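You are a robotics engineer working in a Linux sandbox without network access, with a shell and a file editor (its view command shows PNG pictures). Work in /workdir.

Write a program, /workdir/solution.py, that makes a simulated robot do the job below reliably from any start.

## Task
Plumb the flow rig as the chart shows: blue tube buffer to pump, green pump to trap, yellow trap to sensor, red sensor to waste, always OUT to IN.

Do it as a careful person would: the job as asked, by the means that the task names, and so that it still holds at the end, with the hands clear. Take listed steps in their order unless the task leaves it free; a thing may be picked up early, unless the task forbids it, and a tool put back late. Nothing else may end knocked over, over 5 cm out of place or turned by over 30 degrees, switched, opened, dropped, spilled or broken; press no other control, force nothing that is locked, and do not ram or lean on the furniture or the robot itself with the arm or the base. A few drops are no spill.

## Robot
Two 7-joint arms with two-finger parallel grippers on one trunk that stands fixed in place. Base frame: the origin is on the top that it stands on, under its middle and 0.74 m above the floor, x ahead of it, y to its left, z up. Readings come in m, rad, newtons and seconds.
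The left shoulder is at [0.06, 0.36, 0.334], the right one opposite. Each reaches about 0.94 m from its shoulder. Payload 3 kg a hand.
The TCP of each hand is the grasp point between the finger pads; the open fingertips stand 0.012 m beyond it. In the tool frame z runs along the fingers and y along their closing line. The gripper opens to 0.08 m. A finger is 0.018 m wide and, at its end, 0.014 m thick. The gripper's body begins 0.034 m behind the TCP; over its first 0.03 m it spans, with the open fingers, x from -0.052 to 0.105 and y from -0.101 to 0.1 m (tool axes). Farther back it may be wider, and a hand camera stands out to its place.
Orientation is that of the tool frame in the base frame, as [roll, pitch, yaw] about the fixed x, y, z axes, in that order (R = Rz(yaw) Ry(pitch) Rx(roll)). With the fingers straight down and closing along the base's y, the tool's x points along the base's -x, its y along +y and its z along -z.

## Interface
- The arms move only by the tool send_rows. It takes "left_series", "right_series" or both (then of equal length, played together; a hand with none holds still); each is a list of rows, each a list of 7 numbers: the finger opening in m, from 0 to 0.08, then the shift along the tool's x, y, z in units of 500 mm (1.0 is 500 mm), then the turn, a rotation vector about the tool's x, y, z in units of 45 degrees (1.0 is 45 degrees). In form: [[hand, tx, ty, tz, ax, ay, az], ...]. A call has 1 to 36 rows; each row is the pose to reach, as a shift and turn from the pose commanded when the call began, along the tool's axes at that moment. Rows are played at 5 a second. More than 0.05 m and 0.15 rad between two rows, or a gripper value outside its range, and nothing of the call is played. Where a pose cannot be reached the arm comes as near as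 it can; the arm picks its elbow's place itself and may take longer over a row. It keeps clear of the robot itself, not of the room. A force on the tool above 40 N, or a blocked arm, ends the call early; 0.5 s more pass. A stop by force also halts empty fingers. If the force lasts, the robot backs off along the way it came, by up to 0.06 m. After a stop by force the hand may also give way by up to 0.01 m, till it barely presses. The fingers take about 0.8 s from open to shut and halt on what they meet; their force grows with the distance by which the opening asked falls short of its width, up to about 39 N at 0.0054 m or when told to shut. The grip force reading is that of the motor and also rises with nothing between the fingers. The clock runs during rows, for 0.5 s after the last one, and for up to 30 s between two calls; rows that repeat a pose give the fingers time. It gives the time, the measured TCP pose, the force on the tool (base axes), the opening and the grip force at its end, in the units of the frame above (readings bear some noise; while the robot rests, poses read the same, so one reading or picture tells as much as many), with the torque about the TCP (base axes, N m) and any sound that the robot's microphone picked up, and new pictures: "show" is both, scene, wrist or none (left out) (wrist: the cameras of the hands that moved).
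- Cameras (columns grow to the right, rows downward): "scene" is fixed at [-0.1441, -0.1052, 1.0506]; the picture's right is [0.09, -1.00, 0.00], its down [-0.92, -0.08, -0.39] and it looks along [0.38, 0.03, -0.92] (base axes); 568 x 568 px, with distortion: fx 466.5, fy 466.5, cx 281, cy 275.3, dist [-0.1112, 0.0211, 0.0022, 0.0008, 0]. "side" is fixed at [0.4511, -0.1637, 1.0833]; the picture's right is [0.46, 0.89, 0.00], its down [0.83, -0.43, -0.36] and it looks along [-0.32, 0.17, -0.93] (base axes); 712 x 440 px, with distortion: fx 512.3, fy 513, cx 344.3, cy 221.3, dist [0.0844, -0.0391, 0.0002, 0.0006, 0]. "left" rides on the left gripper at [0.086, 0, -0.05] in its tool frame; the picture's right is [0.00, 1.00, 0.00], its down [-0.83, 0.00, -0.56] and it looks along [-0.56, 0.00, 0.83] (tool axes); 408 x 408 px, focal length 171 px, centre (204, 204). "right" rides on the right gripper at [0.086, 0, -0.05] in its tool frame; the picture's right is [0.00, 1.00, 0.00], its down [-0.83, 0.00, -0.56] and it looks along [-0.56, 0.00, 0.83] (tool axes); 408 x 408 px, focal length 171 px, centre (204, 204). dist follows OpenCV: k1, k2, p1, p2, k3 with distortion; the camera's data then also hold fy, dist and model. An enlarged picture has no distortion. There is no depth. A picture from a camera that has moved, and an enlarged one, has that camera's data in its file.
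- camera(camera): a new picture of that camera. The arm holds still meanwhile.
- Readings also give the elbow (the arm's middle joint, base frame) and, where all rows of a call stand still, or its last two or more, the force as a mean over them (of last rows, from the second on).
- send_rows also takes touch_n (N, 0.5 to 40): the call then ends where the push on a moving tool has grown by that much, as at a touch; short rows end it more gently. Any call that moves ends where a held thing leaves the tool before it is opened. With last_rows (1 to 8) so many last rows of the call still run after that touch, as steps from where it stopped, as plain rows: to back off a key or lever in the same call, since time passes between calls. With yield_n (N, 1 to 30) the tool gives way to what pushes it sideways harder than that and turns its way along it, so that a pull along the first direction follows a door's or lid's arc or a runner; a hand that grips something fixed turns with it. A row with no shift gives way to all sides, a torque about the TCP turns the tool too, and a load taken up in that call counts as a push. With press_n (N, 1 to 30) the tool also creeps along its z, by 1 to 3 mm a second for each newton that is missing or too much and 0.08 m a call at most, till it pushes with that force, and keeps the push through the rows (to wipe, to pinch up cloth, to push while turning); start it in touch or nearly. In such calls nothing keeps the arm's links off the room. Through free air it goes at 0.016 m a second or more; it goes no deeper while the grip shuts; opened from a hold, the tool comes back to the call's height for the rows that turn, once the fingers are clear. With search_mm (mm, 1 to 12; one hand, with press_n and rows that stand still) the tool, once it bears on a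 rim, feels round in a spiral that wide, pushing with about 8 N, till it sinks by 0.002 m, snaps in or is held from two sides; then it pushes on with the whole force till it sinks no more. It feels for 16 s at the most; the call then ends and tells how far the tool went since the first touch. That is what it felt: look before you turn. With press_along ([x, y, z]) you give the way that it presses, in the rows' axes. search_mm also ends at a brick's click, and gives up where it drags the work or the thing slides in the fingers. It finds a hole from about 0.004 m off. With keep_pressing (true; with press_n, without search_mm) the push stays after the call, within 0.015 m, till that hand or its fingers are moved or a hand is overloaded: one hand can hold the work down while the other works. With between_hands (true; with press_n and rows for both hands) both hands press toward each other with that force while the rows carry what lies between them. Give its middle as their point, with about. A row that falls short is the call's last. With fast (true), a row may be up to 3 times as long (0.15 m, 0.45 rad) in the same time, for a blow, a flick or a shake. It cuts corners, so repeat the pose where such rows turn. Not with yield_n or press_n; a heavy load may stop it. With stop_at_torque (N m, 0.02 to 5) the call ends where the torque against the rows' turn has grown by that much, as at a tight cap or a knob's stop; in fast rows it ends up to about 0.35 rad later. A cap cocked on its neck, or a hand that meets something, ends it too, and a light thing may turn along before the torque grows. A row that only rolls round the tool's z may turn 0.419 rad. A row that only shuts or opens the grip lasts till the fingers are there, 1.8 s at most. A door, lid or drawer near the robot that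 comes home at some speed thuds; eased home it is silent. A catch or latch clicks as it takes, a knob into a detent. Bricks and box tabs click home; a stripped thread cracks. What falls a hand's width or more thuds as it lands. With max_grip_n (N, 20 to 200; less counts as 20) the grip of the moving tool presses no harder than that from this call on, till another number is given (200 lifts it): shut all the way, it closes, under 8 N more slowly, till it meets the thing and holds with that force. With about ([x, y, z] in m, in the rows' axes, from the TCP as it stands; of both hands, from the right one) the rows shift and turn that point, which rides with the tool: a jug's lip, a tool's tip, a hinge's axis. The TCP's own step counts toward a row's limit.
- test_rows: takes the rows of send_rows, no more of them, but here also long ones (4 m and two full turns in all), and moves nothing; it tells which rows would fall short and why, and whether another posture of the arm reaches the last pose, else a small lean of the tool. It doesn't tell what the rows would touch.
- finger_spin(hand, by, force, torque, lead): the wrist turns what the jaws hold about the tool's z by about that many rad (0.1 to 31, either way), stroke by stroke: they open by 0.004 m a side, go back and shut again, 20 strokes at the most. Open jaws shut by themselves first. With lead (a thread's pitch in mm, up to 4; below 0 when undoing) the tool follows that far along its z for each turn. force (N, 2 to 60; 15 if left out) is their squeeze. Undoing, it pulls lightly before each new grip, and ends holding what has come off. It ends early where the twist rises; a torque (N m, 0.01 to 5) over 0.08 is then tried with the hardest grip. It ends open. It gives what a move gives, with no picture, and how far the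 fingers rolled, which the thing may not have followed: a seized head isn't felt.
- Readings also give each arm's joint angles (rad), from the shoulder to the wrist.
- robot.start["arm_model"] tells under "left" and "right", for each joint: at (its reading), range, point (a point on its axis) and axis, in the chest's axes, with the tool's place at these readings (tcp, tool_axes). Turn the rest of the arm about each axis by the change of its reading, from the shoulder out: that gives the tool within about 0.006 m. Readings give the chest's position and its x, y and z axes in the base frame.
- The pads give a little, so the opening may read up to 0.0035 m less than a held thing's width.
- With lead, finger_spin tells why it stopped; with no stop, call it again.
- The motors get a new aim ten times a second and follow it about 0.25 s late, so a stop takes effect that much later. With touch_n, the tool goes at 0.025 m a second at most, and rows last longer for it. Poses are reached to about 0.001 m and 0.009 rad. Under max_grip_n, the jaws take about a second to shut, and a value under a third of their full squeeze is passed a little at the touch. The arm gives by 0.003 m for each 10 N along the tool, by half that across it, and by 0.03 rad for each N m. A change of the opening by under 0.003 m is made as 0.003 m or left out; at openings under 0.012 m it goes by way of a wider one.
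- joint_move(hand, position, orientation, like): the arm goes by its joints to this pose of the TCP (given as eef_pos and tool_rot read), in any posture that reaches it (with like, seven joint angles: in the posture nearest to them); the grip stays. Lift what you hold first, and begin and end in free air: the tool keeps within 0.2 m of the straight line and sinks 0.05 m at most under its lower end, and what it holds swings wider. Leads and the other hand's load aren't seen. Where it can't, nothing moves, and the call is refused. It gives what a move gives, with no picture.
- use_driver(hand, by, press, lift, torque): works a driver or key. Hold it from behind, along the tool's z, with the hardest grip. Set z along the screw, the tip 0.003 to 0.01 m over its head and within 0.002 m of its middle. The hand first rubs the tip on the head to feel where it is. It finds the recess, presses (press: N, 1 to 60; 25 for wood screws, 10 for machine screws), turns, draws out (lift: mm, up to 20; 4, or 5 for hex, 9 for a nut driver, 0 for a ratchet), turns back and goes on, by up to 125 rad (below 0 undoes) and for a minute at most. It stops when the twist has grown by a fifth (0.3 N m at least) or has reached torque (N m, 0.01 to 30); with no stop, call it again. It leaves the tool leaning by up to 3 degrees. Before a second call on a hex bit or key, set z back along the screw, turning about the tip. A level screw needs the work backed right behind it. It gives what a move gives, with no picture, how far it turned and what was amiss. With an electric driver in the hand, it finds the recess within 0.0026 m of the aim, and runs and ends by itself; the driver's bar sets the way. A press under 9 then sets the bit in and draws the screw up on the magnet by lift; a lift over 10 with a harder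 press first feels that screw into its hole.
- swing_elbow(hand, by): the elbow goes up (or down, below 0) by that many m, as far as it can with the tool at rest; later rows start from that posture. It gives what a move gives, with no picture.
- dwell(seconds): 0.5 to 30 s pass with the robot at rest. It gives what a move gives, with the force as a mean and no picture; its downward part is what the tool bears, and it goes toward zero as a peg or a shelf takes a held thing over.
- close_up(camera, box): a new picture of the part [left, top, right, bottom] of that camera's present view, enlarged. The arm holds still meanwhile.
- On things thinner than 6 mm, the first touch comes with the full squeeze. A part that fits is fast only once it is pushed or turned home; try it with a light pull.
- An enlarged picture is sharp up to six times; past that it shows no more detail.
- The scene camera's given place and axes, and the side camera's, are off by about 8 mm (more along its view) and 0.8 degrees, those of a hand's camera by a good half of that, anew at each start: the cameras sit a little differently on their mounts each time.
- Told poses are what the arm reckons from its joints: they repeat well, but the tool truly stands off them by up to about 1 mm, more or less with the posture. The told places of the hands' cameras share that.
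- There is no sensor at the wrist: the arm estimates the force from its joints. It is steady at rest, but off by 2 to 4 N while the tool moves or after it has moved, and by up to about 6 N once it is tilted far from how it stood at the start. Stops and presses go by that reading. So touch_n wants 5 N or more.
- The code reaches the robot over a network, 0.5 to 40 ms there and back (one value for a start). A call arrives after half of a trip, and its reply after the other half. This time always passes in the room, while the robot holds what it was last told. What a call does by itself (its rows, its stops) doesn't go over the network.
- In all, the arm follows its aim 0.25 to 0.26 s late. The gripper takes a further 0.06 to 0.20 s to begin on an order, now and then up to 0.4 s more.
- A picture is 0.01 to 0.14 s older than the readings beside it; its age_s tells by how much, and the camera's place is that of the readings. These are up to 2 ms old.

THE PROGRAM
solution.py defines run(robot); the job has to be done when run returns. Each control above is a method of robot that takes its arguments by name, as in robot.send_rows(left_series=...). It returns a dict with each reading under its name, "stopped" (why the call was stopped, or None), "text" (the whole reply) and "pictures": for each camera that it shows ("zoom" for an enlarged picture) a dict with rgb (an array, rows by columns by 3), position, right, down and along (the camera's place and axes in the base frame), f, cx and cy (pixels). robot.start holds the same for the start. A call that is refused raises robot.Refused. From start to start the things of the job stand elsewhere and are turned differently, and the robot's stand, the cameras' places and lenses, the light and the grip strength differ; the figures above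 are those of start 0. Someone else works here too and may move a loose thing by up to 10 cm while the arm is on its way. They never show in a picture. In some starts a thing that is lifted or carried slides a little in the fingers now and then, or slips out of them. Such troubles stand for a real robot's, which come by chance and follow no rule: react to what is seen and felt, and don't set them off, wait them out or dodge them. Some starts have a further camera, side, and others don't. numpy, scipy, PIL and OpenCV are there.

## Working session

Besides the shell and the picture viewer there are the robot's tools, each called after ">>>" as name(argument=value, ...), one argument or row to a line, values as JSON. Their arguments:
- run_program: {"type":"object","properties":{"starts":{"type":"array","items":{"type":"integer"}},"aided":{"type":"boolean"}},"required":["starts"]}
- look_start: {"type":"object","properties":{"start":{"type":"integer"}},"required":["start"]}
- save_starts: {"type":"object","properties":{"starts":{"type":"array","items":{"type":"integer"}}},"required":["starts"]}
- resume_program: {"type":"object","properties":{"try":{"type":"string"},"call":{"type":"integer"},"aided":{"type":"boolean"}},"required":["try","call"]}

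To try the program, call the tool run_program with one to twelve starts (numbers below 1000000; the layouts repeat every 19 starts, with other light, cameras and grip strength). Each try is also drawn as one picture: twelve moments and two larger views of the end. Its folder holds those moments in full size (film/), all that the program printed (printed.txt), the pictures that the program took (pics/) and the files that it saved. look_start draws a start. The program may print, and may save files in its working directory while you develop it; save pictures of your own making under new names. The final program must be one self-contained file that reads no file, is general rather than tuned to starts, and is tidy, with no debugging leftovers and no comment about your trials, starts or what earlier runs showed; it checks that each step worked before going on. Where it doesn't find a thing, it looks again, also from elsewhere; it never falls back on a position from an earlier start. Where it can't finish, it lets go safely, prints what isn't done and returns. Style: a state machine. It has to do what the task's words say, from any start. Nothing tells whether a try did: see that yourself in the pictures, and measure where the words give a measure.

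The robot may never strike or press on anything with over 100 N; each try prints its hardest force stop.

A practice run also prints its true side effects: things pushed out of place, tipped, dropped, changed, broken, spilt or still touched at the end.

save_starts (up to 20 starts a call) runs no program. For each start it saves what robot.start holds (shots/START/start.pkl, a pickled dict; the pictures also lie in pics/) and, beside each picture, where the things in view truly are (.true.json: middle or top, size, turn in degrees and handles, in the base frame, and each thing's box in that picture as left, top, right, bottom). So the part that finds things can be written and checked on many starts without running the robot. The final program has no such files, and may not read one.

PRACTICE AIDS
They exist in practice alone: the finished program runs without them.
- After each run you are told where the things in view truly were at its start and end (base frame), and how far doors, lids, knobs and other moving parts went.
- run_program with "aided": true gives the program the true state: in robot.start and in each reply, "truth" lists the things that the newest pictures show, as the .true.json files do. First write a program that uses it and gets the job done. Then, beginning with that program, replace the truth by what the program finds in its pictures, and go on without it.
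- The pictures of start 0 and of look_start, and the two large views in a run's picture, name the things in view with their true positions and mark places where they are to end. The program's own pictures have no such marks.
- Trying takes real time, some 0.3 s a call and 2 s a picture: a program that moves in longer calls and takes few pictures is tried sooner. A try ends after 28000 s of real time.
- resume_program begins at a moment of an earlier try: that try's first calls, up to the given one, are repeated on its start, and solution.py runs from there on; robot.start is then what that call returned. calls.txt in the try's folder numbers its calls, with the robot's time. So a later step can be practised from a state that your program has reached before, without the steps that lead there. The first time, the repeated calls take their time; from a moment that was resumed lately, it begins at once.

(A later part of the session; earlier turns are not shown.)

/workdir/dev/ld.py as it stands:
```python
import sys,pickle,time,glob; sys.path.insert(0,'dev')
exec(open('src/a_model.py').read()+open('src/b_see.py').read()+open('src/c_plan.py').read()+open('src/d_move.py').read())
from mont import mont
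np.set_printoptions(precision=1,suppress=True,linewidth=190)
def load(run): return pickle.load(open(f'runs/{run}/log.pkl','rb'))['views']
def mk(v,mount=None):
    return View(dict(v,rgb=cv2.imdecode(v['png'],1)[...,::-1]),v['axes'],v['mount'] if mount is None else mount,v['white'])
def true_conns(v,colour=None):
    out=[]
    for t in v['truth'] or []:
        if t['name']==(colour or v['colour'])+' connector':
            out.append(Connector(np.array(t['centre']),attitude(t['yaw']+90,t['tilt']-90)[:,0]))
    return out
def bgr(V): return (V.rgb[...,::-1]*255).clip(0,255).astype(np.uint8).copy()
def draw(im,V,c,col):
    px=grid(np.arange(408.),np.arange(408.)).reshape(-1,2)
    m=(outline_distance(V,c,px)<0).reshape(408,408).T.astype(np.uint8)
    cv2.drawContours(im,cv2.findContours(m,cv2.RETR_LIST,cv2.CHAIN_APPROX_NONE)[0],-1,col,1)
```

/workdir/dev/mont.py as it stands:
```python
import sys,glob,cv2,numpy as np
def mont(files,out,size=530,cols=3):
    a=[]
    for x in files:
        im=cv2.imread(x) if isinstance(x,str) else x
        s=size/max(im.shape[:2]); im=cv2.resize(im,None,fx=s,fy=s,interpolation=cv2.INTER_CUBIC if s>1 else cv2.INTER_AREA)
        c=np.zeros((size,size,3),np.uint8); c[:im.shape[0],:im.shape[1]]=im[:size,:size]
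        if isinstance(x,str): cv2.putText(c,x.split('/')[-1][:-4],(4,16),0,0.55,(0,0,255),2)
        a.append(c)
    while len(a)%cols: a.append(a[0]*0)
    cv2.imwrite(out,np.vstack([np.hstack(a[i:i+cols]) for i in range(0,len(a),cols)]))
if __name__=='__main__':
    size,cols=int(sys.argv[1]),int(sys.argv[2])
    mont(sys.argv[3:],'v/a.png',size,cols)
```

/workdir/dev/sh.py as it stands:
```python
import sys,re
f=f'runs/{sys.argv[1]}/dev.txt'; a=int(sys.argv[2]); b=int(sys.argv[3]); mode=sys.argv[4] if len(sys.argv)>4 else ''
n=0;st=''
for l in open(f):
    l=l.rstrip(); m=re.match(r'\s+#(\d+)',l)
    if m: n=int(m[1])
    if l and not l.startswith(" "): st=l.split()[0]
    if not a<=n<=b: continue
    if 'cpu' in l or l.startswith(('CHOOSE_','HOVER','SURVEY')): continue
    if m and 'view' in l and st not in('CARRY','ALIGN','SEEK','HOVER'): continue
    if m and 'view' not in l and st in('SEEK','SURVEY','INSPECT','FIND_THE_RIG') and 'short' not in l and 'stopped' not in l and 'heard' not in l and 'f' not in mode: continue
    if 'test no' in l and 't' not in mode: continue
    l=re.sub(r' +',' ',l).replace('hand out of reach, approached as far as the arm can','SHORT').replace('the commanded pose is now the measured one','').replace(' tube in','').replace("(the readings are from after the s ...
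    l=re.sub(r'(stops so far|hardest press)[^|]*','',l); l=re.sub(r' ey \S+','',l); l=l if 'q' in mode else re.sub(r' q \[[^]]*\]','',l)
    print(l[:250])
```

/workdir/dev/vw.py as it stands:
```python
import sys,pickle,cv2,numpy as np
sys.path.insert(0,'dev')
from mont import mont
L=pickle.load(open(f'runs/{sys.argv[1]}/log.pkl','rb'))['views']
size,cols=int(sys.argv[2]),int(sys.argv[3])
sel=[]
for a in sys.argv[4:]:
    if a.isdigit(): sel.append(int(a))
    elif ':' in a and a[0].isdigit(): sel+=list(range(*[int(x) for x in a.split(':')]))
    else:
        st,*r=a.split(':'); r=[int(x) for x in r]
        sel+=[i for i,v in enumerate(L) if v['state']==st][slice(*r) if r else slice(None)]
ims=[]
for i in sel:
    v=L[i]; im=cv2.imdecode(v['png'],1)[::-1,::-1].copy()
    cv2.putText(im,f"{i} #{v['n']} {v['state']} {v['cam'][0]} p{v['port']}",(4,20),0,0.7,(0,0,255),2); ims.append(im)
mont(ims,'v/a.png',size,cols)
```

View /workdir/runs/015_start3/film.png

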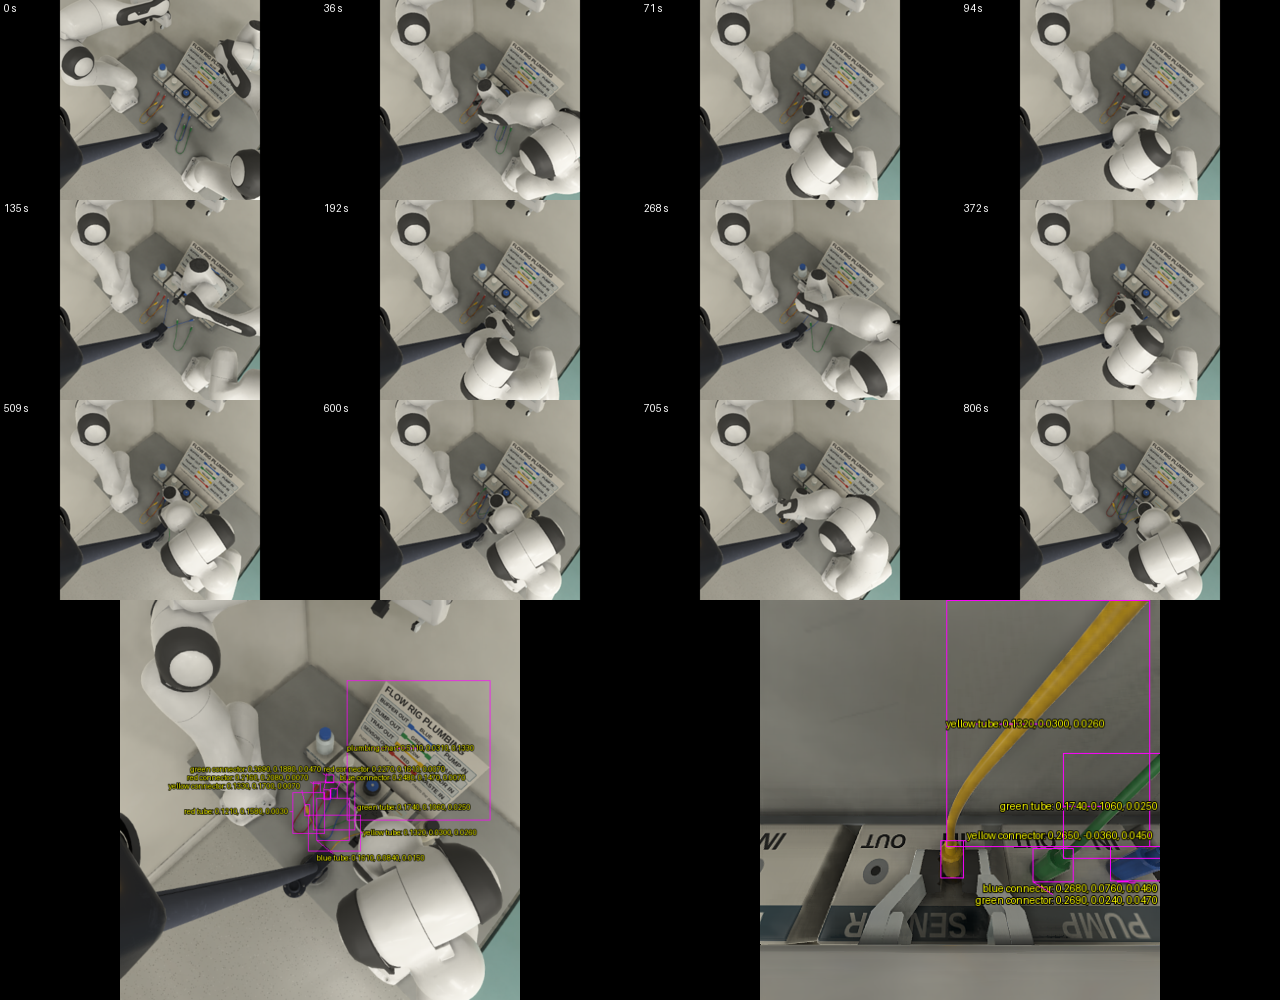

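```bash
cd /workdir && python3 - <<'E'
import pickle
L=pickle.load(open('runs/015_start3/log.pkl','rb'))
last=None
for n,p,c in L['events']:
    if p!=last: print(p,c,n); last=p
E
python3 dev/sh.py 015_start3 690 1200 | cut -c1-200
```

```text
0 37 choose_port
1 628 choose_port
2 654 choose_port
3 654 seek
2 708 choose_port
4 776 choose_port
5 776 seek
 conn [0.2326 0.0457 0.0077] 8 -7 0.93
 true [0.231, 0.046, 0.008] 8.0 -5
 true [0.197, -0.115, 0.007] -44.0 0
 grip [0.2257 0.0447 0.0175] [8. 7. 0.] spot -0.007 open 0.021 cost 3.19 plug
 #697 551.4 r p [0.2214 0.0444 0.0569] [7.7 7.4 0.1] F [-2.5, 2.0, -0.5] w 0.0206 
 #698 view 105
 fit green [-1.2 0.7 0.1] 0.1 0.86
TAKE green TRAP IN right
 #699 553.9 r T p [0.2258 0.0449 0.0182] [ 7.7 7. -0.1] F [0.8, -1.0, 0.0] w 0.0204 
 #700 555.0 r p [0.2259 0.0447 0.0174] [ 7.7 7. -0.1] F [0.3, -0.4, -0.5] w 0.0113 
 #701 556.5 r p [0.2229 0.0442 0.0414] [ 7.7 7. -0.1] F [-0.1, 0.9, -0.9] w 0.0113 
CARRY green TRAP IN right
 #703 559.3 r p [0.2396 0.1882 0.055 ] [-0.2 15.3 -0. ] F [-0.8, 0.3, -0.4] w 0.0113 
 #704 view 106
 #705 560.7 r p [0.2475 0.189 0.0553] [-0.1 15.7 0. ] F [0.2, 1.1, -1.4] w 0.0113 
PRESS green TRAP IN right
 #706 565.8 r P p [0.2654 0.1883 0.0558] [ 0.3 9.2 -0.7] F [0.3, 0.8, 0.3] w 0.0115 the right went: [0.0118, -0.0002, 0.0015] | heard: snap | | stopped in row 3 (right hand): it sank and bears again, 
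 #707 567.0 r p [0.2654 0.1883 0.0558] [ 0.3 9.2 -0.7] F [1.1, 0.7, -0.4] w 0.0225 
 #708 568.5 r p [0.2618 0.1885 0.0793] [ 0.3 9.2 -0.7] F [-0.2, 0.6, -0.1] w 0.0225 
SEEK green PUMP OUT right
 #711 view 107
 target [ 0.1779 -0.0337 0.0064]
 conn [ 0.177 -0.0334 0.0065] -66 0 0.92
 true [0.269, 0.188, 0.046] 0.0 3
 true [0.176, -0.034, 0.007] -65.0 0
 grip [ 0.1741 -0.027 0.0155] [-36. 18. 0.] spot -0.007 open 0.033 cost 0.77 plug
 #723 582.3 r p [ 0.1647 -0.0206 0.0531] [-35.8 18. 0.2] F [-0.3, 0.4, -1.5] w 0.033 
 #724 view 111
 fit green [ 0.7 -0.1 0. ] 0.1 0.87
TAKE green PUMP OUT right
 #725 584.8 r T p [ 0.1735 -0.0271 0.016 ] [-35.6 17.9 -0.3] F [1.2, -1.2, 1.0] w 0.033 
 #726 586.1 r p [ 0.1736 -0.027 0.0152] [-35.6 17.9 -0.3] F [1.6, -1.8, 1.3] w 0.0118 
 #727 587.7 r p [ 0.168 -0.023 0.0379] [-35.6 17.9 -0.3] F [2.1, 1.0, -0.8] w 0.0118 
CARRY green PUMP OUT right
 #729 590.5 r p [0.2397 0.0251 0.0556] [-0.1 20.1 -0.4] F [1.2, -0.2, -0.7] w 0.0115 
 #730 view 112
 #731 591.9 r p [0.2476 0.0243 0.0546] [ 0.3 19.8 -0. ] F [0.6, 0.9, -0.1] w 0.0115 
PRESS green PUMP OUT right
 #732 600.4 r P p [0.2569 0.0246 0.0527] [-0.6 17.4 0.1] F [-1.1, 0.3, 1.0] w 0.0115 the right went: [0.0035, 0.0003, -0.0009] | | stopped in row 3 (right hand): it sank and bears again, or is held fr
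 #733 604.4 r P p [0.2641 0.0246 0.0534] [-0.2 15.6 -0.3] F [-25.1, -3.5, 0.9] w 0.0115 
 #734 606.3 r p [0.2528 0.0247 0.0528] [-0.8 16.3 -0. ] F [1.0, 1.7, -0.5] w 0.0115 
CARRY green PUMP OUT right
 #736 607.9 r p [0.2397 0.0246 0.0581] [ 0.1 20.2 -0.1] F [0.4, 0.4, -0.2] w 0.0115 
 #737 view 113
 #738 609.3 r p [0.2475 0.0242 0.0579] [ 0.2 19.8 -0.5] F [0.4, 0.3, 0.2] w 0.0115 
PRESS green PUMP OUT right
 #739 627.2 r P p [0.2591 0.0233 0.0522] [ 1.1 19.8 -1.9] F [-3.0, 3.5, -1.8] w 0.0115 the right went: [0.0015, -0.0012, -0.0052] | 
 #740 631.2 r P p [0.2678 0.0243 0.052 ] [ 1.4 17.8 -2. ] F [-30.9, 3.4, -3.3] w 0.0115 
 #741 633.1 r p [0.2587 0.0222 0.0529] [ 0.8 18.6 -2. ] F [2.6, 1.7, 1.4] w 0.0115 
LAY_OUT green PUMP OUT right
 #744 635.4 r p [0.2225 0. 0.0402] [ 0.3 18.1 -0.2] F [0.5, 0.3, -2.7] w 0.0115 
 #745 637.3 r T p [ 0.2229 -0. 0.0196] [-0.2 18.1 -0.2] F [2.2, 1.7, 0.2] w 0.0115 | stopped in row 7 (right hand): the force on the tool changed by as much as was asked; the commanded pose now lies o
 #746 638.4 r p [0.2229 0.0001 0.0196] [-0.2 18.1 -0.2] F [1.9, 1.8, -0.2] w 0.0225 
 #747 640.0 r p [0.215 0.0003 0.0418] [-0.2 18.1 -0.2] F [0.3, 1.1, 0.0] w 0.0225 
SEEK green PUMP OUT right
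 #753 view 114
 target [ 0.2271 -0.0026 0.0064]
 conn [ 0.2271 -0.0016 0.0065] -41 0 0.89
 true [0.269, 0.188, 0.046] 1.0 2
 true [0.226, -0.002, 0.007] -41.0 0
 grip [0.2219 0.003 0.0155] [-11. 26. 0.] spot -0.007 open 0.033 cost 0.79 plug
 #765 656.9 r p [0.2043 0.0061 0.0515] [-11.2 26.1 0.1] F [0.8, 1.9, 0.2] w 0.0339 
 #766 view 118
 fit green [ 0.9 -0.1 0. ] -0.4 0.87
TAKE green PUMP OUT right
 #767 659.5 r T p [0.2216 0.003 0.0154] [-11.2 26.1 0.1] F [-0.4, 0.7, -0.2] w 0.0339 
 #768 660.9 r p [0.2217 0.0031 0.0154] [-11. 25.8 -0.4] F [-0.3, 0.1, -1.0] w 0.0118 
 #769 662.4 r p [0.212 0.0052 0.0368] [-11. 25.9 -0.4] F [0.0, -0.1, -0.9] w 0.0118 
CARRY green PUMP OUT right
 #771 664.4 r p [0.2403 0.0243 0.0551] [-0.1 27.9 -0.2] F [0.0, 2.0, 0.3] w 0.0118 
 #772 view 119
 #773 665.8 r p [0.247 0.0245 0.0548] [-0.1 27.9 -0.2] F [-1.1, 1.8, 0.2] w 0.0118 
PRESS green PUMP OUT right
 #774 669.8 r P p [0.2602 0.0246 0.0554] [ 0.7 25.4 -1.1] F [-2.3, -0.5, -1.6] w 0.0118 the right went: [0.0078, -0.0001, 0.0008] | heard: snap | | stopped in row 3 (right hand): it sank and bears aga
 #775 670.9 r p [0.2602 0.0247 0.0554] [ 0.7 25.4 -1.1] F [-1.1, 0.0, -1.6] w 0.0227 
 #776 672.5 r p [0.2496 0.0249 0.0767] [ 0.7 25.4 -1.1] F [2.5, 1.4, -0.9] w 0.0227 
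SEEK yellow TRAP OUT right
 #782 view 120
 target [0.156 0.1505 0.0064]
 conn [0.1621 0.1307 0.0065] 3 0 0.91
 conn [0.1524 0.1681 0.0071] -9 -3 0.91
 true [0.152, 0.168, 0.007] -9.0 -3
 true [0.161, 0.13, 0.007] 3.0 -1
 grip [0.0352 0.1206 0.0156] [ 6. -28. -0.] spot -0.129 open 0.015 cost 5.6
 #794 689.3 r p [0.0542 0.1228 0.0506] [ 6.6 -28. 0.4] F [0.4, -0.6, 1.3] w 0.0154 
 #795 view 124
 fit yellow [-8.3 0.3 -0.1] 0.1 0.17
SEEK yellow SENSOR IN right
 #798 view 125
 target [0.1542 0.1499 0.0064]
 conn [0.1622 0.1306 0.0065] 3 0 0.9
 conn [0.1525 0.168 0.0073] -9 -4 0.9
 true [0.152, 0.168, 0.007] -9.0 -3
 true [0.161, 0.13, 0.007] 3.0 -1
 grip [0.0462 0.1215 0.0156] [ 4. -28. 0.] spot -0.117 open 0.015 cost 5.42
 #810 702.6 r p [0.0662 0.1223 0.0512] [ 4.6 -28. 0.1] F [1.1, 0.7, 0.6] w 0.0148 
 #811 view 129
 fit yellow [-8.7 -0.1 -0.1] -1.9 0.5
TAKE yellow SENSOR IN right
 #812 705.3 r T p [0.0459 0.1218 0.0157] [ 4.6 -28. 0.1] F [-0.1, -0.1, 1.4] w 0.0148 
 #813 706.5 r p [0.0459 0.1218 0.0156] [ 4.6 -27.9 0.1] F [-0.1, -0.2, 1.7] w 0.002 
 #814 708.0 r p [0.0564 0.123 0.037 ] [ 4.6 -28. 0.1] F [-1.0, 1.3, 0.3] w 0.002 
LAY_OUT yellow SENSOR IN right
 #817 711.3 r p [ 0.1138 -0.0154 0.0415] [ 0. -28. -0.3] F [-0.2, 0.3, 2.2] w 0.002 
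 #818 713.2 r T p [ 0.1132 -0.0148 0.0154] [ 0.2 -27.7 0.1] F [-1.0, 1.2, 1.7] w 0.002 
 #819 714.4 r p [ 0.1132 -0.0146 0.0154] [ 0. -27.9 0.4] F [-1.6, 1.6, 1.0] w 0.0181 
 #820 715.9 r p [ 0.1239 -0.0149 0.0363] [ 0. -27.9 0.4] F [-0.5, -1.4, 0.4] w 0.0181 
SEEK yellow SENSOR IN right
 #823 view 130
 target [0.1685 0.1211 0.0064]
 conn [0.183 0.082 0.0171] 46 -4 0.9
 conn [0.154 0.1613 0.0065] 53 0 0.88
 true [0.153, 0.161, 0.007] 53.0 0
 true [0.182, 0.082, 0.018] 47.0 -4
 grip [0.1173 0.0179 0.0151] [38. -0. 0.] spot -0.093 open 0.015 cost 5.02
 #835 728.6 r p [0.1172 0.0169 0.0559] [38.1 -0.2 -0. ] F [1.3, 0.5, 0.3] w 0.0148 
 #836 view 134
 fit yellow [ 2.1 1.7 -0.2] -2.4 0.0
SEEK yellow SENSOR IN right
 #839 view 135
 target [0.1685 0.1211 0.0064]
 conn [0.183 0.0822 0.0177] 46 -5 0.89
 conn [0.1541 0.1612 0.0065] 53 0 0.87
 true [0.153, 0.161, 0.007] 53.0 0
 true [0.182, 0.082, 0.018] 47.0 -4
 grip [0.1171 0.0181 0.0161] [38. -0. 0.] spot -0.093 open 0.015 cost 5.02
 #851 741.4 r p [0.116 0.0185 0.0563] [37.7 -0. -0.2] F [1.5, -0.2, 1.0] w 0.0153 
 #852 view 139
 fit yellow [ 1.7 1.3 -0.2] -2.2 0.0
TAKE yellow SENSOR IN right
 #853 744.0 r T p [0.1175 0.0184 0.0168] [38.2 -0.1 0.2] F [-1.0, -0.3, -0.1] w 0.0153 
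 #854 745.3 r p [0.1175 0.0183 0.0167] [38.2 -0.1 0.2] F [-0.9, -0.2, 0.0] w 0.0022 
 #855 746.9 r p [0.1178 0.0179 0.0405] [38.2 -0.1 0.2] F [-0.4, 0.0, -0.3] w 0.0022 
LAY_OUT yellow SENSOR IN right
 #858 750.1 r p [0.1382 0.1049 0.0388] [-0. 0.1 0.4] F [0.4, -1.1, -0.1] w 0.0022 
 #859 752.0 r T p [0.1378 0.1046 0.0161] [ 0. -0.2 -0. ] F [1.2, -0.7, 2.5] w 0.0022 | stopped in row 6 (right hand): the force on the tool changed by as much as was asked; the commanded pose now lies
 #860 753.1 r p [0.1378 0.1046 0.0163] [ 0. -0.3 -0. ] F [1.0, -0.5, 1.3] w 0.0181 
 #861 754.5 r p [0.1376 0.1044 0.0399] [ 0. -0.2 -0. ] F [1.1, 0.0, 0.5] w 0.0182 
SEEK yellow SENSOR IN right
 #864 view 140
 target [0.1745 0.0971 0.0064]
 conn [0.1739 0.0969 0.0065] -9 0 0.92
 conn [0.1553 0.1603 0.0065] 48 0 0.8
 true [0.154, 0.16, 0.007] -133.0 1
 true [0.173, 0.096, 0.007] 171.0 0
 grip [0.1729 0.097 0.0168] [-9. -0. 0.] spot -0.001 open 0.021 cost 2.79
 #876 766.8 r p [0.1721 0.0963 0.0564] [-8.8 0.2 -0.1] F [2.8, -0.5, -0.8] w 0.0204 
 #877 view 144
 fit yellow [ 0.3 0.2 -0. ] 0.2 0.91
TAKE yellow SENSOR IN right
 #878 769.3 r T p [0.1735 0.0971 0.0171] [-9.2 -0.3 0.1] F [-0.5, 2.0, 2.4] w 0.0204 
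 #879 770.6 r p [0.1735 0.0971 0.0171] [-9.2 -0.3 0.1] F [-0.5, 2.0, 2.5] w 0.0113 
 #880 772.0 r p [0.1736 0.0975 0.0414] [-9.2 -0.3 0.1] F [1.5, 0.1, 0.8] w 0.0113 
LAY_OUT yellow SENSOR IN right
 #883 775.0 r p [ 0.2154 -0.0005 0.0424] [-0.5 -0.1 -0.2] F [-1.0, 0.9, -0.5] w 0.0113 
 #884 777.3 r T p [0.2146 0.0001 0.0171] [-0.4 -0.2 0.5] F [-0.7, 2.4, 1.9] w 0.0113 | stopped in row 7 (right hand): the force on the tool changed by as much as was asked; the commanded pose now lies
 #885 778.5 r p [ 0.2145 -0. 0.0172] [-0.4 -0.2 0.5] F [-0.8, 2.2, 1.9] w 0.0223 
 #886 779.8 r p [ 0.2151 -0.0006 0.0408] [-0.4 -0.2 0.5] F [1.0, 0.5, -0.4] w 0.0224 
 conn [0.1959 0.0099 0.0074] -31 -5 0.91
 true [0.136, 0.171, 0.007] -116.0 2
 true [0.195, 0.009, 0.007] 148.0 -2
 grip [0.19 0.0135 0.017 ] [-31. 18. -0.] spot -0.007 open 0.021 cost 0.11 plug
 #900 789.6 r p [0.1804 0.0197 0.0554] [-30.9 17.9 -0.1] F [0.3, -1.1, 2.0] w 0.0209 
 #901 view 148
 fit yellow [-0.1 0.5 0. ] -0.8 0.87
TAKE yellow SENSOR IN right
 #902 792.2 r T p [0.1899 0.0135 0.0163] [-31.5 18.1 0.4] F [0.4, 0.5, -0.3] w 0.0209 
 #903 793.4 r p [0.1899 0.0134 0.0163] [-31.5 18.1 0.4] F [0.5, 0.6, -0.1] w 0.0115 
 #904 794.9 r p [0.1839 0.0172 0.0391] [-31.5 18.1 0.4] F [-0.1, 0.3, 0.2] w 0.0115 
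CARRY yellow SENSOR IN right
 #906 797.5 r p [ 0.2383 -0.0354 0.0544] [-0.4 25. 0.4] F [0.7, 1.2, 0.2] w 0.0115 
 #907 view 149
 #908 798.9 r p [ 0.2472 -0.0358 0.0541] [-0.4 25. 0.4] F [1.0, 0.9, -1.7] w 0.0115 
PRESS yellow SENSOR IN right
Traceback (most recent call last):
 File "solution.py", line 1361, in run
 pl.run()
 ~~~~~~^^
 File "solution.py", line 814, in run
 state = state()
 File "solution.py", line 1339, in g
 try: r = f(self)
 ~^^^^^^
 File "solution.py", line 1211, in press
 snapped = arm.push([arm.pose] * 3, inward, search_mm=5)
 File "solution.py", line 732, in push
 self.send(poses, press_n=30, press_along=along, **options)
 ~~~~~~~~~^^^^^^^^^^^^^^^^^^^^^^^^^^^^^^^^^^^^^^^^^^^^^^^^^
 File "solution.py", line 705, in send
 return self.note(self.robot.send_rows(**self.series(poses), **options))
 ~~~~~~~~~~~~~~~~~~~~^^^^^^^^^^^^^^^^^^^^^^^^^^^^^^^^^
 File "solution.py", line 1304, in g
 if r.get('time_s', 0) > _LIMIT: raise RuntimeError('dev time limit')
 ^^^^^^^^^^^^^^^^^^^^^^^^^^^^^^^^^^^^
RuntimeError: dev time limit
```

```bash
cd /workdir && python3 dev/vw.py 015_start3 400 3 carry && cp v/a.png v/b.png && python3 dev/vw.py 015_start0 400 3 carry; cat dev/t4.py | head -60
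```

```text
exec(open('dev/t3.py').read().split("if __name__")[0])
np.set_printoptions(precision=1)
ims=[];E=[]
k=float(sys.argv[1])
for run in RUNS:
    for i,v in enumerate(load(run)):
        if v['state']!='carry': continue
        P=Pose(v['pos'],v['axes']); h=P@Pose(*v['held']); T=true_conns(v)
        if not T: continue
        t=min(T,key=lambda t:np.linalg.norm(t.centre-h.position))
        V=mk2(run,v); col=v['colour']; hue,tol,a,b=PAINTS[col]
        V.paints[col]=V.paint(hue,tol,a*k,a*k+0.12)
        g=Connector(h.position,h.axes[:,0])
        fits=[fit_connector([V],col,Connector(g.centre,h.axes@attitude(0,p)[:,0]),(0.003,0.0005,0.002,2,5)) for p in (0,-15)]
        c=max(fits,key=lambda c:c.quality-0.001*abs(pitch_of(c.axis)))
        print(run[9:],i,col[:3],'true',(t.centre-h.position)@h.axes*1000,round(pitch_of(t.axis)),'fit',(c.centre-h.position)@h.axes*1000,round(pitch_of(c.axis)),round(heading_of(c.axis)),[round(f.quality,2) for f in fits],[round(pitch_of(f.axis)) for f in fits])
        im=bgr(V); im=(im*0.6+100*V.paints[col][...,None]).astype(np.uint8); draw(im,V,c,(255,0,255)); im=im[::-1,::-1].copy(); cv2.putText(im,f'{run[9:]} {i}',(4,30),0,1,(0,0,255),2); ims.append(im)
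mont(ims[:42],'v/a.png',200,7)
```

View /workdir/v/b.png

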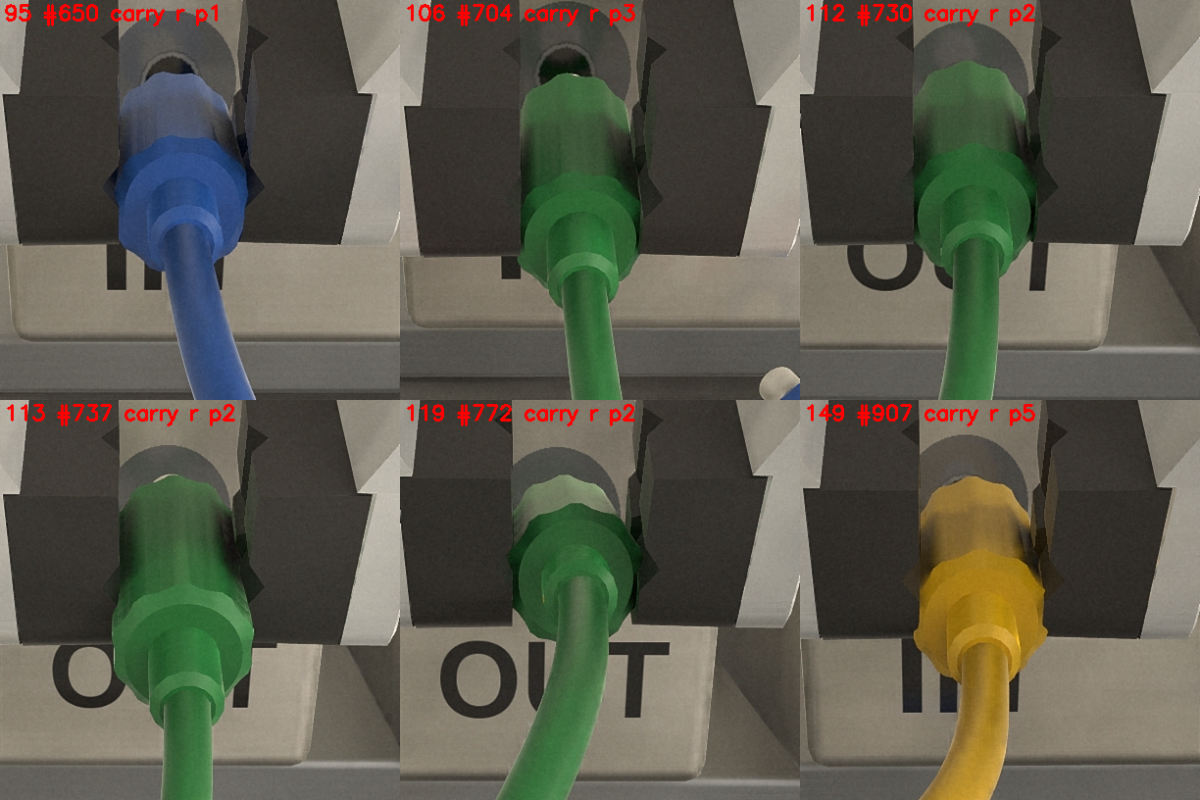

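View /workdir/v/a.png

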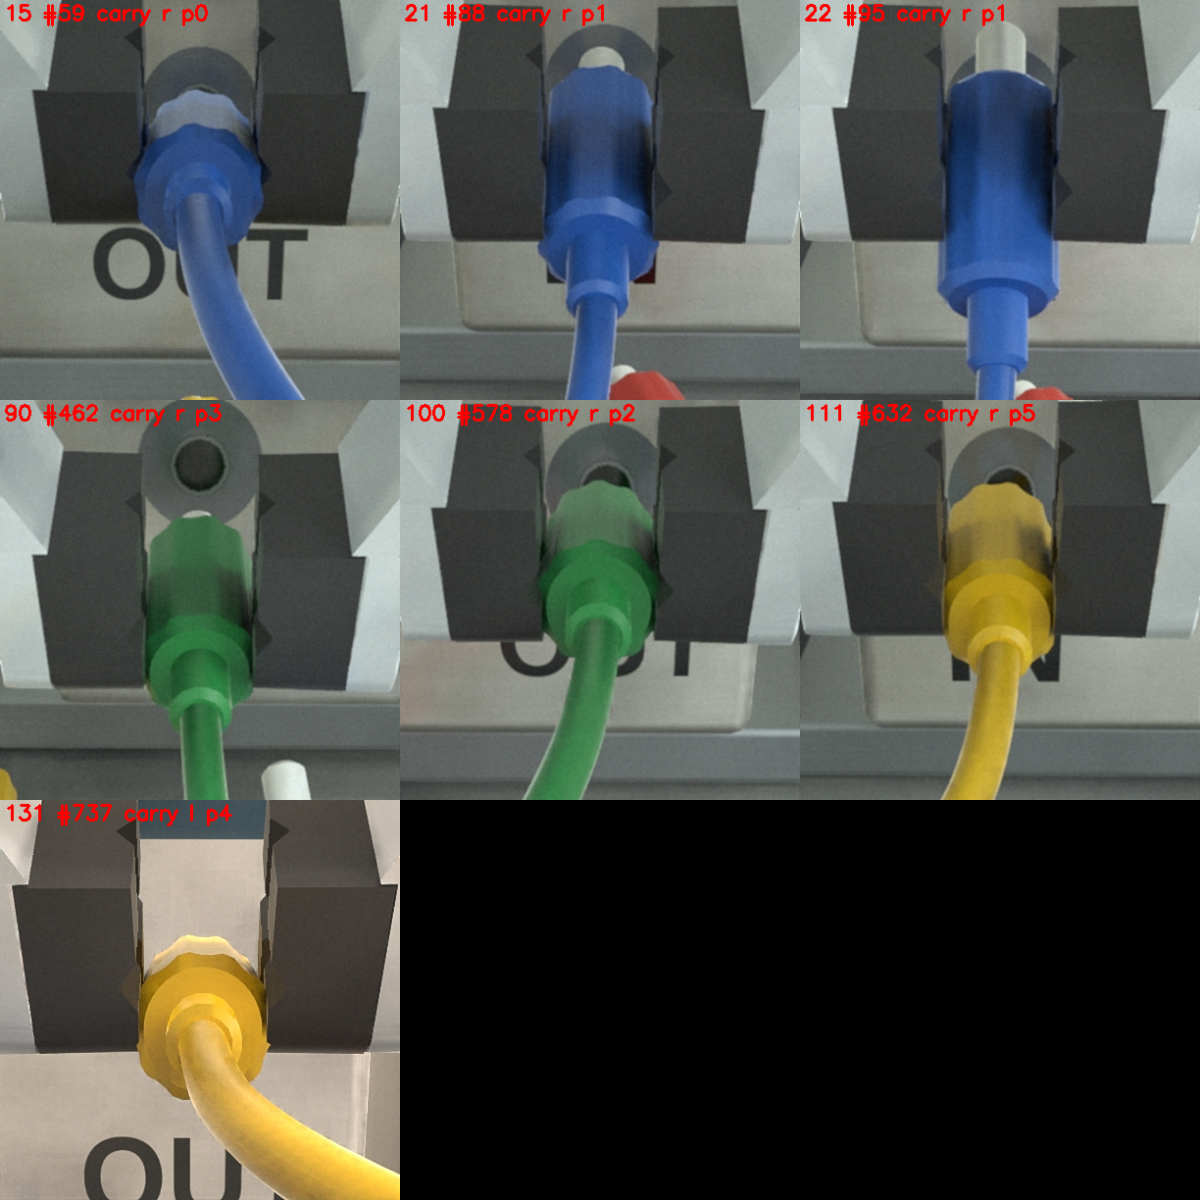

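```bash
cd /workdir && sed -n 1,60p dev/kin.py; grep -E "#(5[2-6]|7[3-9]|80|119|120|203|204|245|246) " runs/015_start3/dev.txt | cut -c1-330; grep -c blocked runs/*/dev.txt
```

```text
import numpy as np,pickle
from scipy.spatial.transform import Rotation as Rot
np.set_printoptions(precision=3,suppress=True,linewidth=170)
S=pickle.load(open('/workdir/shots/0/start.pkl','rb'))
def fk(h,q,full=False):
    m=S['arm_model'][h]; R=np.eye(3); t=np.array([0,0,0.334]); pts=[];axs=[]
    for a,p,d in zip(m['axis'],m['point'],np.array(q)-m['at']):
        a=np.array(a);p=np.array(p); pts.append(R@p+t); axs.append(R@a)
        Q=Rot.from_rotvec(a*d).as_matrix(); t=t+R@(p-Q@p); R=R@Q
    p=R@np.array(m['tcp'])+t; Rt=R@np.array(m['tool_axes']).T
    return (p,Rt,np.array(pts),np.array(axs)) if full else (p,Rt)
if __name__=='__main__':
    for run in ('006','007'):
        L=pickle.load(open(f'runs/{run}_start0/log.pkl','rb')); prev=None
        for p in L:
            if p['cam'] in('left','right'):
                h=p['cam']; q=p['last'][h+'_joint angles']
                if q==prev: continue
                prev=q
                P,R,pts,ax=fk(h,q,True)
                print(h,p['poses'][h][0],np.array(q),'elbow',np.array(p['last'][h+'_elbow']),'wrist',pts[5],(P-p['poses'][h][0])*1000)
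    #52 55.0 send r  p [ 0.2037 -0.0396  0.0505] [22.8 25.8 -0.2] F [1.7, 1.9, 0.2] w 0.0204 q [ 2.1  0.4 -0.6  2.9  0.5 -0.4  0.7] ey -0.1668 
    #53 view 14
    #54 57.4 send r ['touch_n'] p [ 0.2196 -0.0331  0.016 ] [22.5 26.1  0.4] F [1.1, 0.1, -0.3] w 0.0204 q [ 1.9  0.6 -0.5  2.9  0.3 -0.5  0.8] ey -0.1241 
    #55 58.5 send r  p [ 0.2196 -0.0331  0.016 ] [22.5 26.1  0.4] F [1.0, 0.0, -0.4] w 0.0116 q [ 1.9  0.6 -0.5  2.9  0.3 -0.5  0.8] ey -0.1241 
    #56 59.9 send r  p [ 0.2102 -0.0374  0.0373] [22.5 26.1  0.4] F [0.3, 0.6, -1.1] w 0.0116 q [ 2.   0.5 -0.5  2.9  0.4 -0.4  0.8] ey -0.1489 
    #73 63.8 send r  p [0.2228 0.0302 0.0407] [-0.1 26.   0.4] F [-0.2, 0.3, -0.7] w 0.0116 q [ 2.3  0.6 -0.9  2.7  0.3  0.   1.3] ey -0.1531 
    #74 65.2 send r ['touch_n'] p [0.2235 0.03   0.0266] [-0.1 26.   0.4] F [-0.7, 1.0, -0.4] w 0.0116 q [ 2.3  0.7 -0.8  2.7  0.3 -0.   1.3] ey -0.1411 stops so far: 1 | stopped in row 5 (right hand): the arm was blocked (arm near the robot's body); the commanded pose is now the measured one
    #75 66.3 send r  p [0.2235 0.03   0.0266] [-0.1 26.   0.4] F [-0.8, 1.0, -0.3] w 0.0225 q [ 2.3  0.7 -0.8  2.7  0.3 -0.   1.3] ey -0.1411 stops so far: 1
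    #76 67.1 send r  p [0.2234 0.0302 0.0266] [-0.1 26.   0.4] F [1.0, 2.2, 0.1] w 0.0225 q [ 2.3  0.7 -0.8  2.7  0.3 -0.   1.3] ey -0.1412 stops so far: 2 | stopped in row 2 (right hand): the arm was blocked (arm near the robot's body); the commanded pose is now the measured one
    #77 68.2 send r  p [0.2234 0.0301 0.0266] [-0.1 26.   0.4] F [1.1, 2.3, 0.0] w 0.0336 q [ 2.3  0.7 -0.8  2.7  0.3 -0.   1.3] ey -0.1412 stops so far: 2
    #78 69.1 send r  p [0.2227 0.0298 0.0285] [-0.1 26.1  0.4] F [0.8, 1.7, 0.0] w 0.0336 q [ 2.3  0.7 -0.8  2.7  0.3  0.   1.3] ey -0.1429 stops so far: 3 | stopped in row 2 (right hand): the arm was blocked (arm near the robot's body); the commanded pose is now the measured one
    #79 70.0 send r  p [0.2226 0.0297 0.0285] [-0.1 26.   0.4] F [0.7, 1.9, -0.1] w 0.0336 q [ 2.3  0.7 -0.8  2.7  0.3  0.   1.3] ey -0.1429 stops so far: 3
    #80 71.4 send r  p [0.2424 0.0299 0.0483] [-0.1 26.   0.4] F [-0.3, 0.9, -1.2] w 0.0336 q [ 2.3  0.6 -0.9  2.7  0.3  0.   1.3] ey -0.1509 stops so far: 3
    #119 97.5 send r  p [0.2225 0.0901 0.0405] [ 0.4 26.  -0.5] F [0.3, 0.8, -0.7] w 0.0115 q [ 2.1  0.6 -0.8  2.5 -0.3  0.2  1.7] ey -0.139 stops so far: 3
    #120 99.2 send r ['touch_n'] p [0.2228 0.0902 0.0161] [ 0.2 26.   0. ] F [-0.2, -0.7, 0.6] w 0.0115 q [ 2.1  0.7 -0.7  2.5 -0.3  0.1  1.7] ey -0.1219 stops so far: 3
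    #203 157.9 send r  p [0.2241 0.0604 0.0409] [-0.1 26.  -0.1] F [2.2, 1.0, -0.8] w 0.0116 q [ 2.2  0.6 -0.8  2.6 -0.3  0.1  1.8] ey -0.1471 stops so far: 3
    #204 160.0 send r ['touch_n'] p [0.2234 0.061  0.0155] [-0.1 26.  -0.1] F [0.2, 3.0, 2.8] w 0.0116 q [ 2.2  0.7 -0.8  2.6 -0.2  0.1  1.7] ey -0.127 stops so far: 3 | stopped in row 7 (right hand): the force on the tool changed by as much as was asked; the commanded pose now lies on the row's line, as far along as the tool go
    #245 189.9 send r  p [ 0.2192 -0.0298  0.0409] [-0.1 30.  -0.2] F [2.1, 2.5, -0.5] w 0.0116 q [-0.7 -0.6  2.2  2.8  0.2 -0.1  1.5] ey -0.167 stops so far: 3
    #246 191.9 send r ['touch_n'] p [ 0.2193 -0.0301  0.0183] [-0.1 29.9 -0.2] F [0.8, 1.5, -0.9] w 0.0116 q [-0.8 -0.7  2.3  2.8  0.2 -0.1  1.5] ey -0.1451 stops so far: 3 | stopped in row 7 (right hand): the force on the tool changed by as much as was asked; the commanded pose now lies on the row's line, as far along as the to
runs/013_start0/dev.txt:23
runs/013_start2/dev.txt:0
runs/013_start3/dev.txt:21
runs/013_start6/dev.txt:0
runs/015_start0/dev.txt:0
runs/015_start3/dev.txt:6
runs/016_start3/dev.txt:0
```

```bash
cd /workdir && sed -n 1,30p dev/t3.py; cat dev/e11.py; ls runs/015_start3/film; ls dev
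```

```text
exec(open('dev/ld.py').read())
import collections
np.set_printoptions(precision=2)
RUNS=('013_start0','013_start2','013_start3','013_start6')
try: CAL=pickle.load(open('/tmp/cal.pkl','rb'))
except Exception:
    CAL={}
    for run in RUNS:
        L=load(run)
        for cam in('left','right'):
            vs=[v for v in L if v['state']=='find_the_rig' and v['cam']==cam]
            V=[mk(v,np.zeros(6)) for v in vs]
            m,rig=calibrate(V[1:5],find_rig(V[0])); CAL[run,cam]=(m,rig.pose)
            old=[v for v in L if v['state']=='survey' and v['cam']==cam]
            print(run,cam,m*1000,rig.pose*1000,'old',old and old[0]['mount']*1000)
    pickle.dump(CAL,open('/tmp/cal.pkl','wb'))
def mk2(run,v): return mk(v,CAL[run,v['cam']][0])
def fixdir(t,c):
    if t.axis@c.axis<0: t=Connector(t.centre,-t.axis)
    return t
if __name__=='__main__' and len(sys.argv)>1:
    SWELL,SHRINK,WEIGHT=[float(x) for x in sys.argv[1:4]]
    E=[];H=[]; t0=time.time()
    for run in RUNS:
        L=load(run); i=0; cnt=0
        while i<len(L)-3 and cnt<14:
            if all(v['state']=='survey' for v in L[i:i+3]):
                V=[mk2(run,v) for v in L[i:i+3]]; cnt+=1
                for t in true_conns(L[i+2]):
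                    if t.centre[2]>0.03 or not all(v.shows(t.centre,30) for v in V): continue
def run(robot):
    pl = _PL[0] = Plumber(_Spy(robot))
    try:
        pl.clear_the_way(); pl.arms.reverse(); L = pl.arms.pop(); pl.find_the_rig(); pl.arms.insert(0, L); L.rig = pl.arms[1].rig
        pl.choose_port(); pl.seek(); pl.survey(); arm = pl.arm
        c = max(pl.connectors, key=lambda c: c.centre[1])
        pl.grip = g = make_grip(c, -0.004, c.at(-0.004), c.axis, 3, 0.0, 0.009)
        pl.hover(); pl.take()
        def pic(tag):
            pl._state = 'hand'
            v = arm.look(around((arm.pose @ g.held).position, 0.018, 0.018))
            ts = [t for t in pl.robot.truth if t['name'] == 'blue connector']
            t = min(ts, key=lambda t: np.linalg.norm(np.array(t['centre']) - arm.pose.position))
            _say('  PIC', tag, 'tilt', round(pitch_of(-arm.pose.axes[:, 0])), 'conn-tcp', (np.array(t['centre']) - arm.pose.position) * 1000, t['yaw'], t['tilt'] - 90)
        P = lambda t, z, x=0.215: Pose(np.array([x - 0.009 * np.sin(np.radians(t)), 0.06, z]), tool_axes(0, t))
        pl.travel(P(0, 0.04), step=0.025); pic('start')
        t0 = 0
        for t1, mode in ((26, 'roll'), (10, 'drop'), (26, 'drop'), (18, 'roll'), (30, 'roll'), (0, 'roll'), (13, 'roll'), (22, 'roll'), (-12, 'roll'), (6, 'roll'), (26, 'roll'), (26, 'roll')):
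            z = max(0.0152, lowest_height(tool_axes(0, t1)) - 0.0003)
            if mode == 'roll':
                arm.move(P(t0, 0.025), step=0.01); arm.feel_to(P(t0, 0.0152))
                arm.send(P(t0, 0.0152).towards(P(t1, z), 0.005, 0.05) + [P(t1, z)] * 2)
            else:
                arm.move(P(t1, 0.03), step=0.01); arm.move(P(t1, z), step=0.002)
            pic(f'down {t0}->{t1} {mode}')
            arm.move(P(t1, 0.055, 0.235), step=0.012); pic('up')
            t0 = t1
        _say('swing'); arm.note(pl.robot.swing_elbow(hand='right', by=0.1))
        g.held = arm.pose.inverse() @ Pose(arm.pose.position + [0.008, 0, -0.009], np.eye(3))
        def pp(gap, roll, yaw):
            a = Pose(pl.rig.mouth(PORTS[0]) - gap * pl.rig.inward, attitude(yaw, 0, roll))
            return a.shifted(-0.021 * a.axes[:, 0]) @ g.held.inverse()
        ok = []
        for roll in (8, 15, 22):
            for yaw in (0, 2, 4, 6):
                for gap, k in ((0.008, 4), (0.008, 8)):
                    _say('try', roll, yaw, gap, k)
                    w = pl.route(pp(gap, roll, yaw + k), pp(0.003, roll, yaw), pp(-0.011, roll, yaw))
                    if w: ok.append((yaw, roll, w)); _say('   OK')
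        yaw, roll, w = min(ok, key=lambda o: o[0] * 3 + o[1]); _say('use', yaw, roll)
        arm.move(*w, step=0.025); pic('port'); arm.move(pp(0.003, roll, yaw), step=0.005)
        pl.press(); pl.travel(arm.ready_pose)
    except Exception:
        _say(_tb.format_exc()); print(_tb.format_exc()[-500:])
    _pk.dump(_LOG, open('log.pkl', 'wb'))
00_0s.png
01_36s.png
02_71s.png
03_94s.png
04_135s.png
05_192s.png
06_268s.png
07_372s.png
08_509s.png
09_600s.png
10_705s.png
11_806s.png
ba.py
ba0.pkl
build.sh
chk.py
clean.py
e1.py
e10.py
e11.py
e2.py
e3.py
e4.py
e5.py
e6.py
e7.py
e8.py
e9.py
geo.py
ik.py
kin.py
ld.py
lib.py
mont.py
r14.py
sh.py
t1.py
t2.py
t3.py
t4.py
t_see.py
vw.py
wrap.py
```

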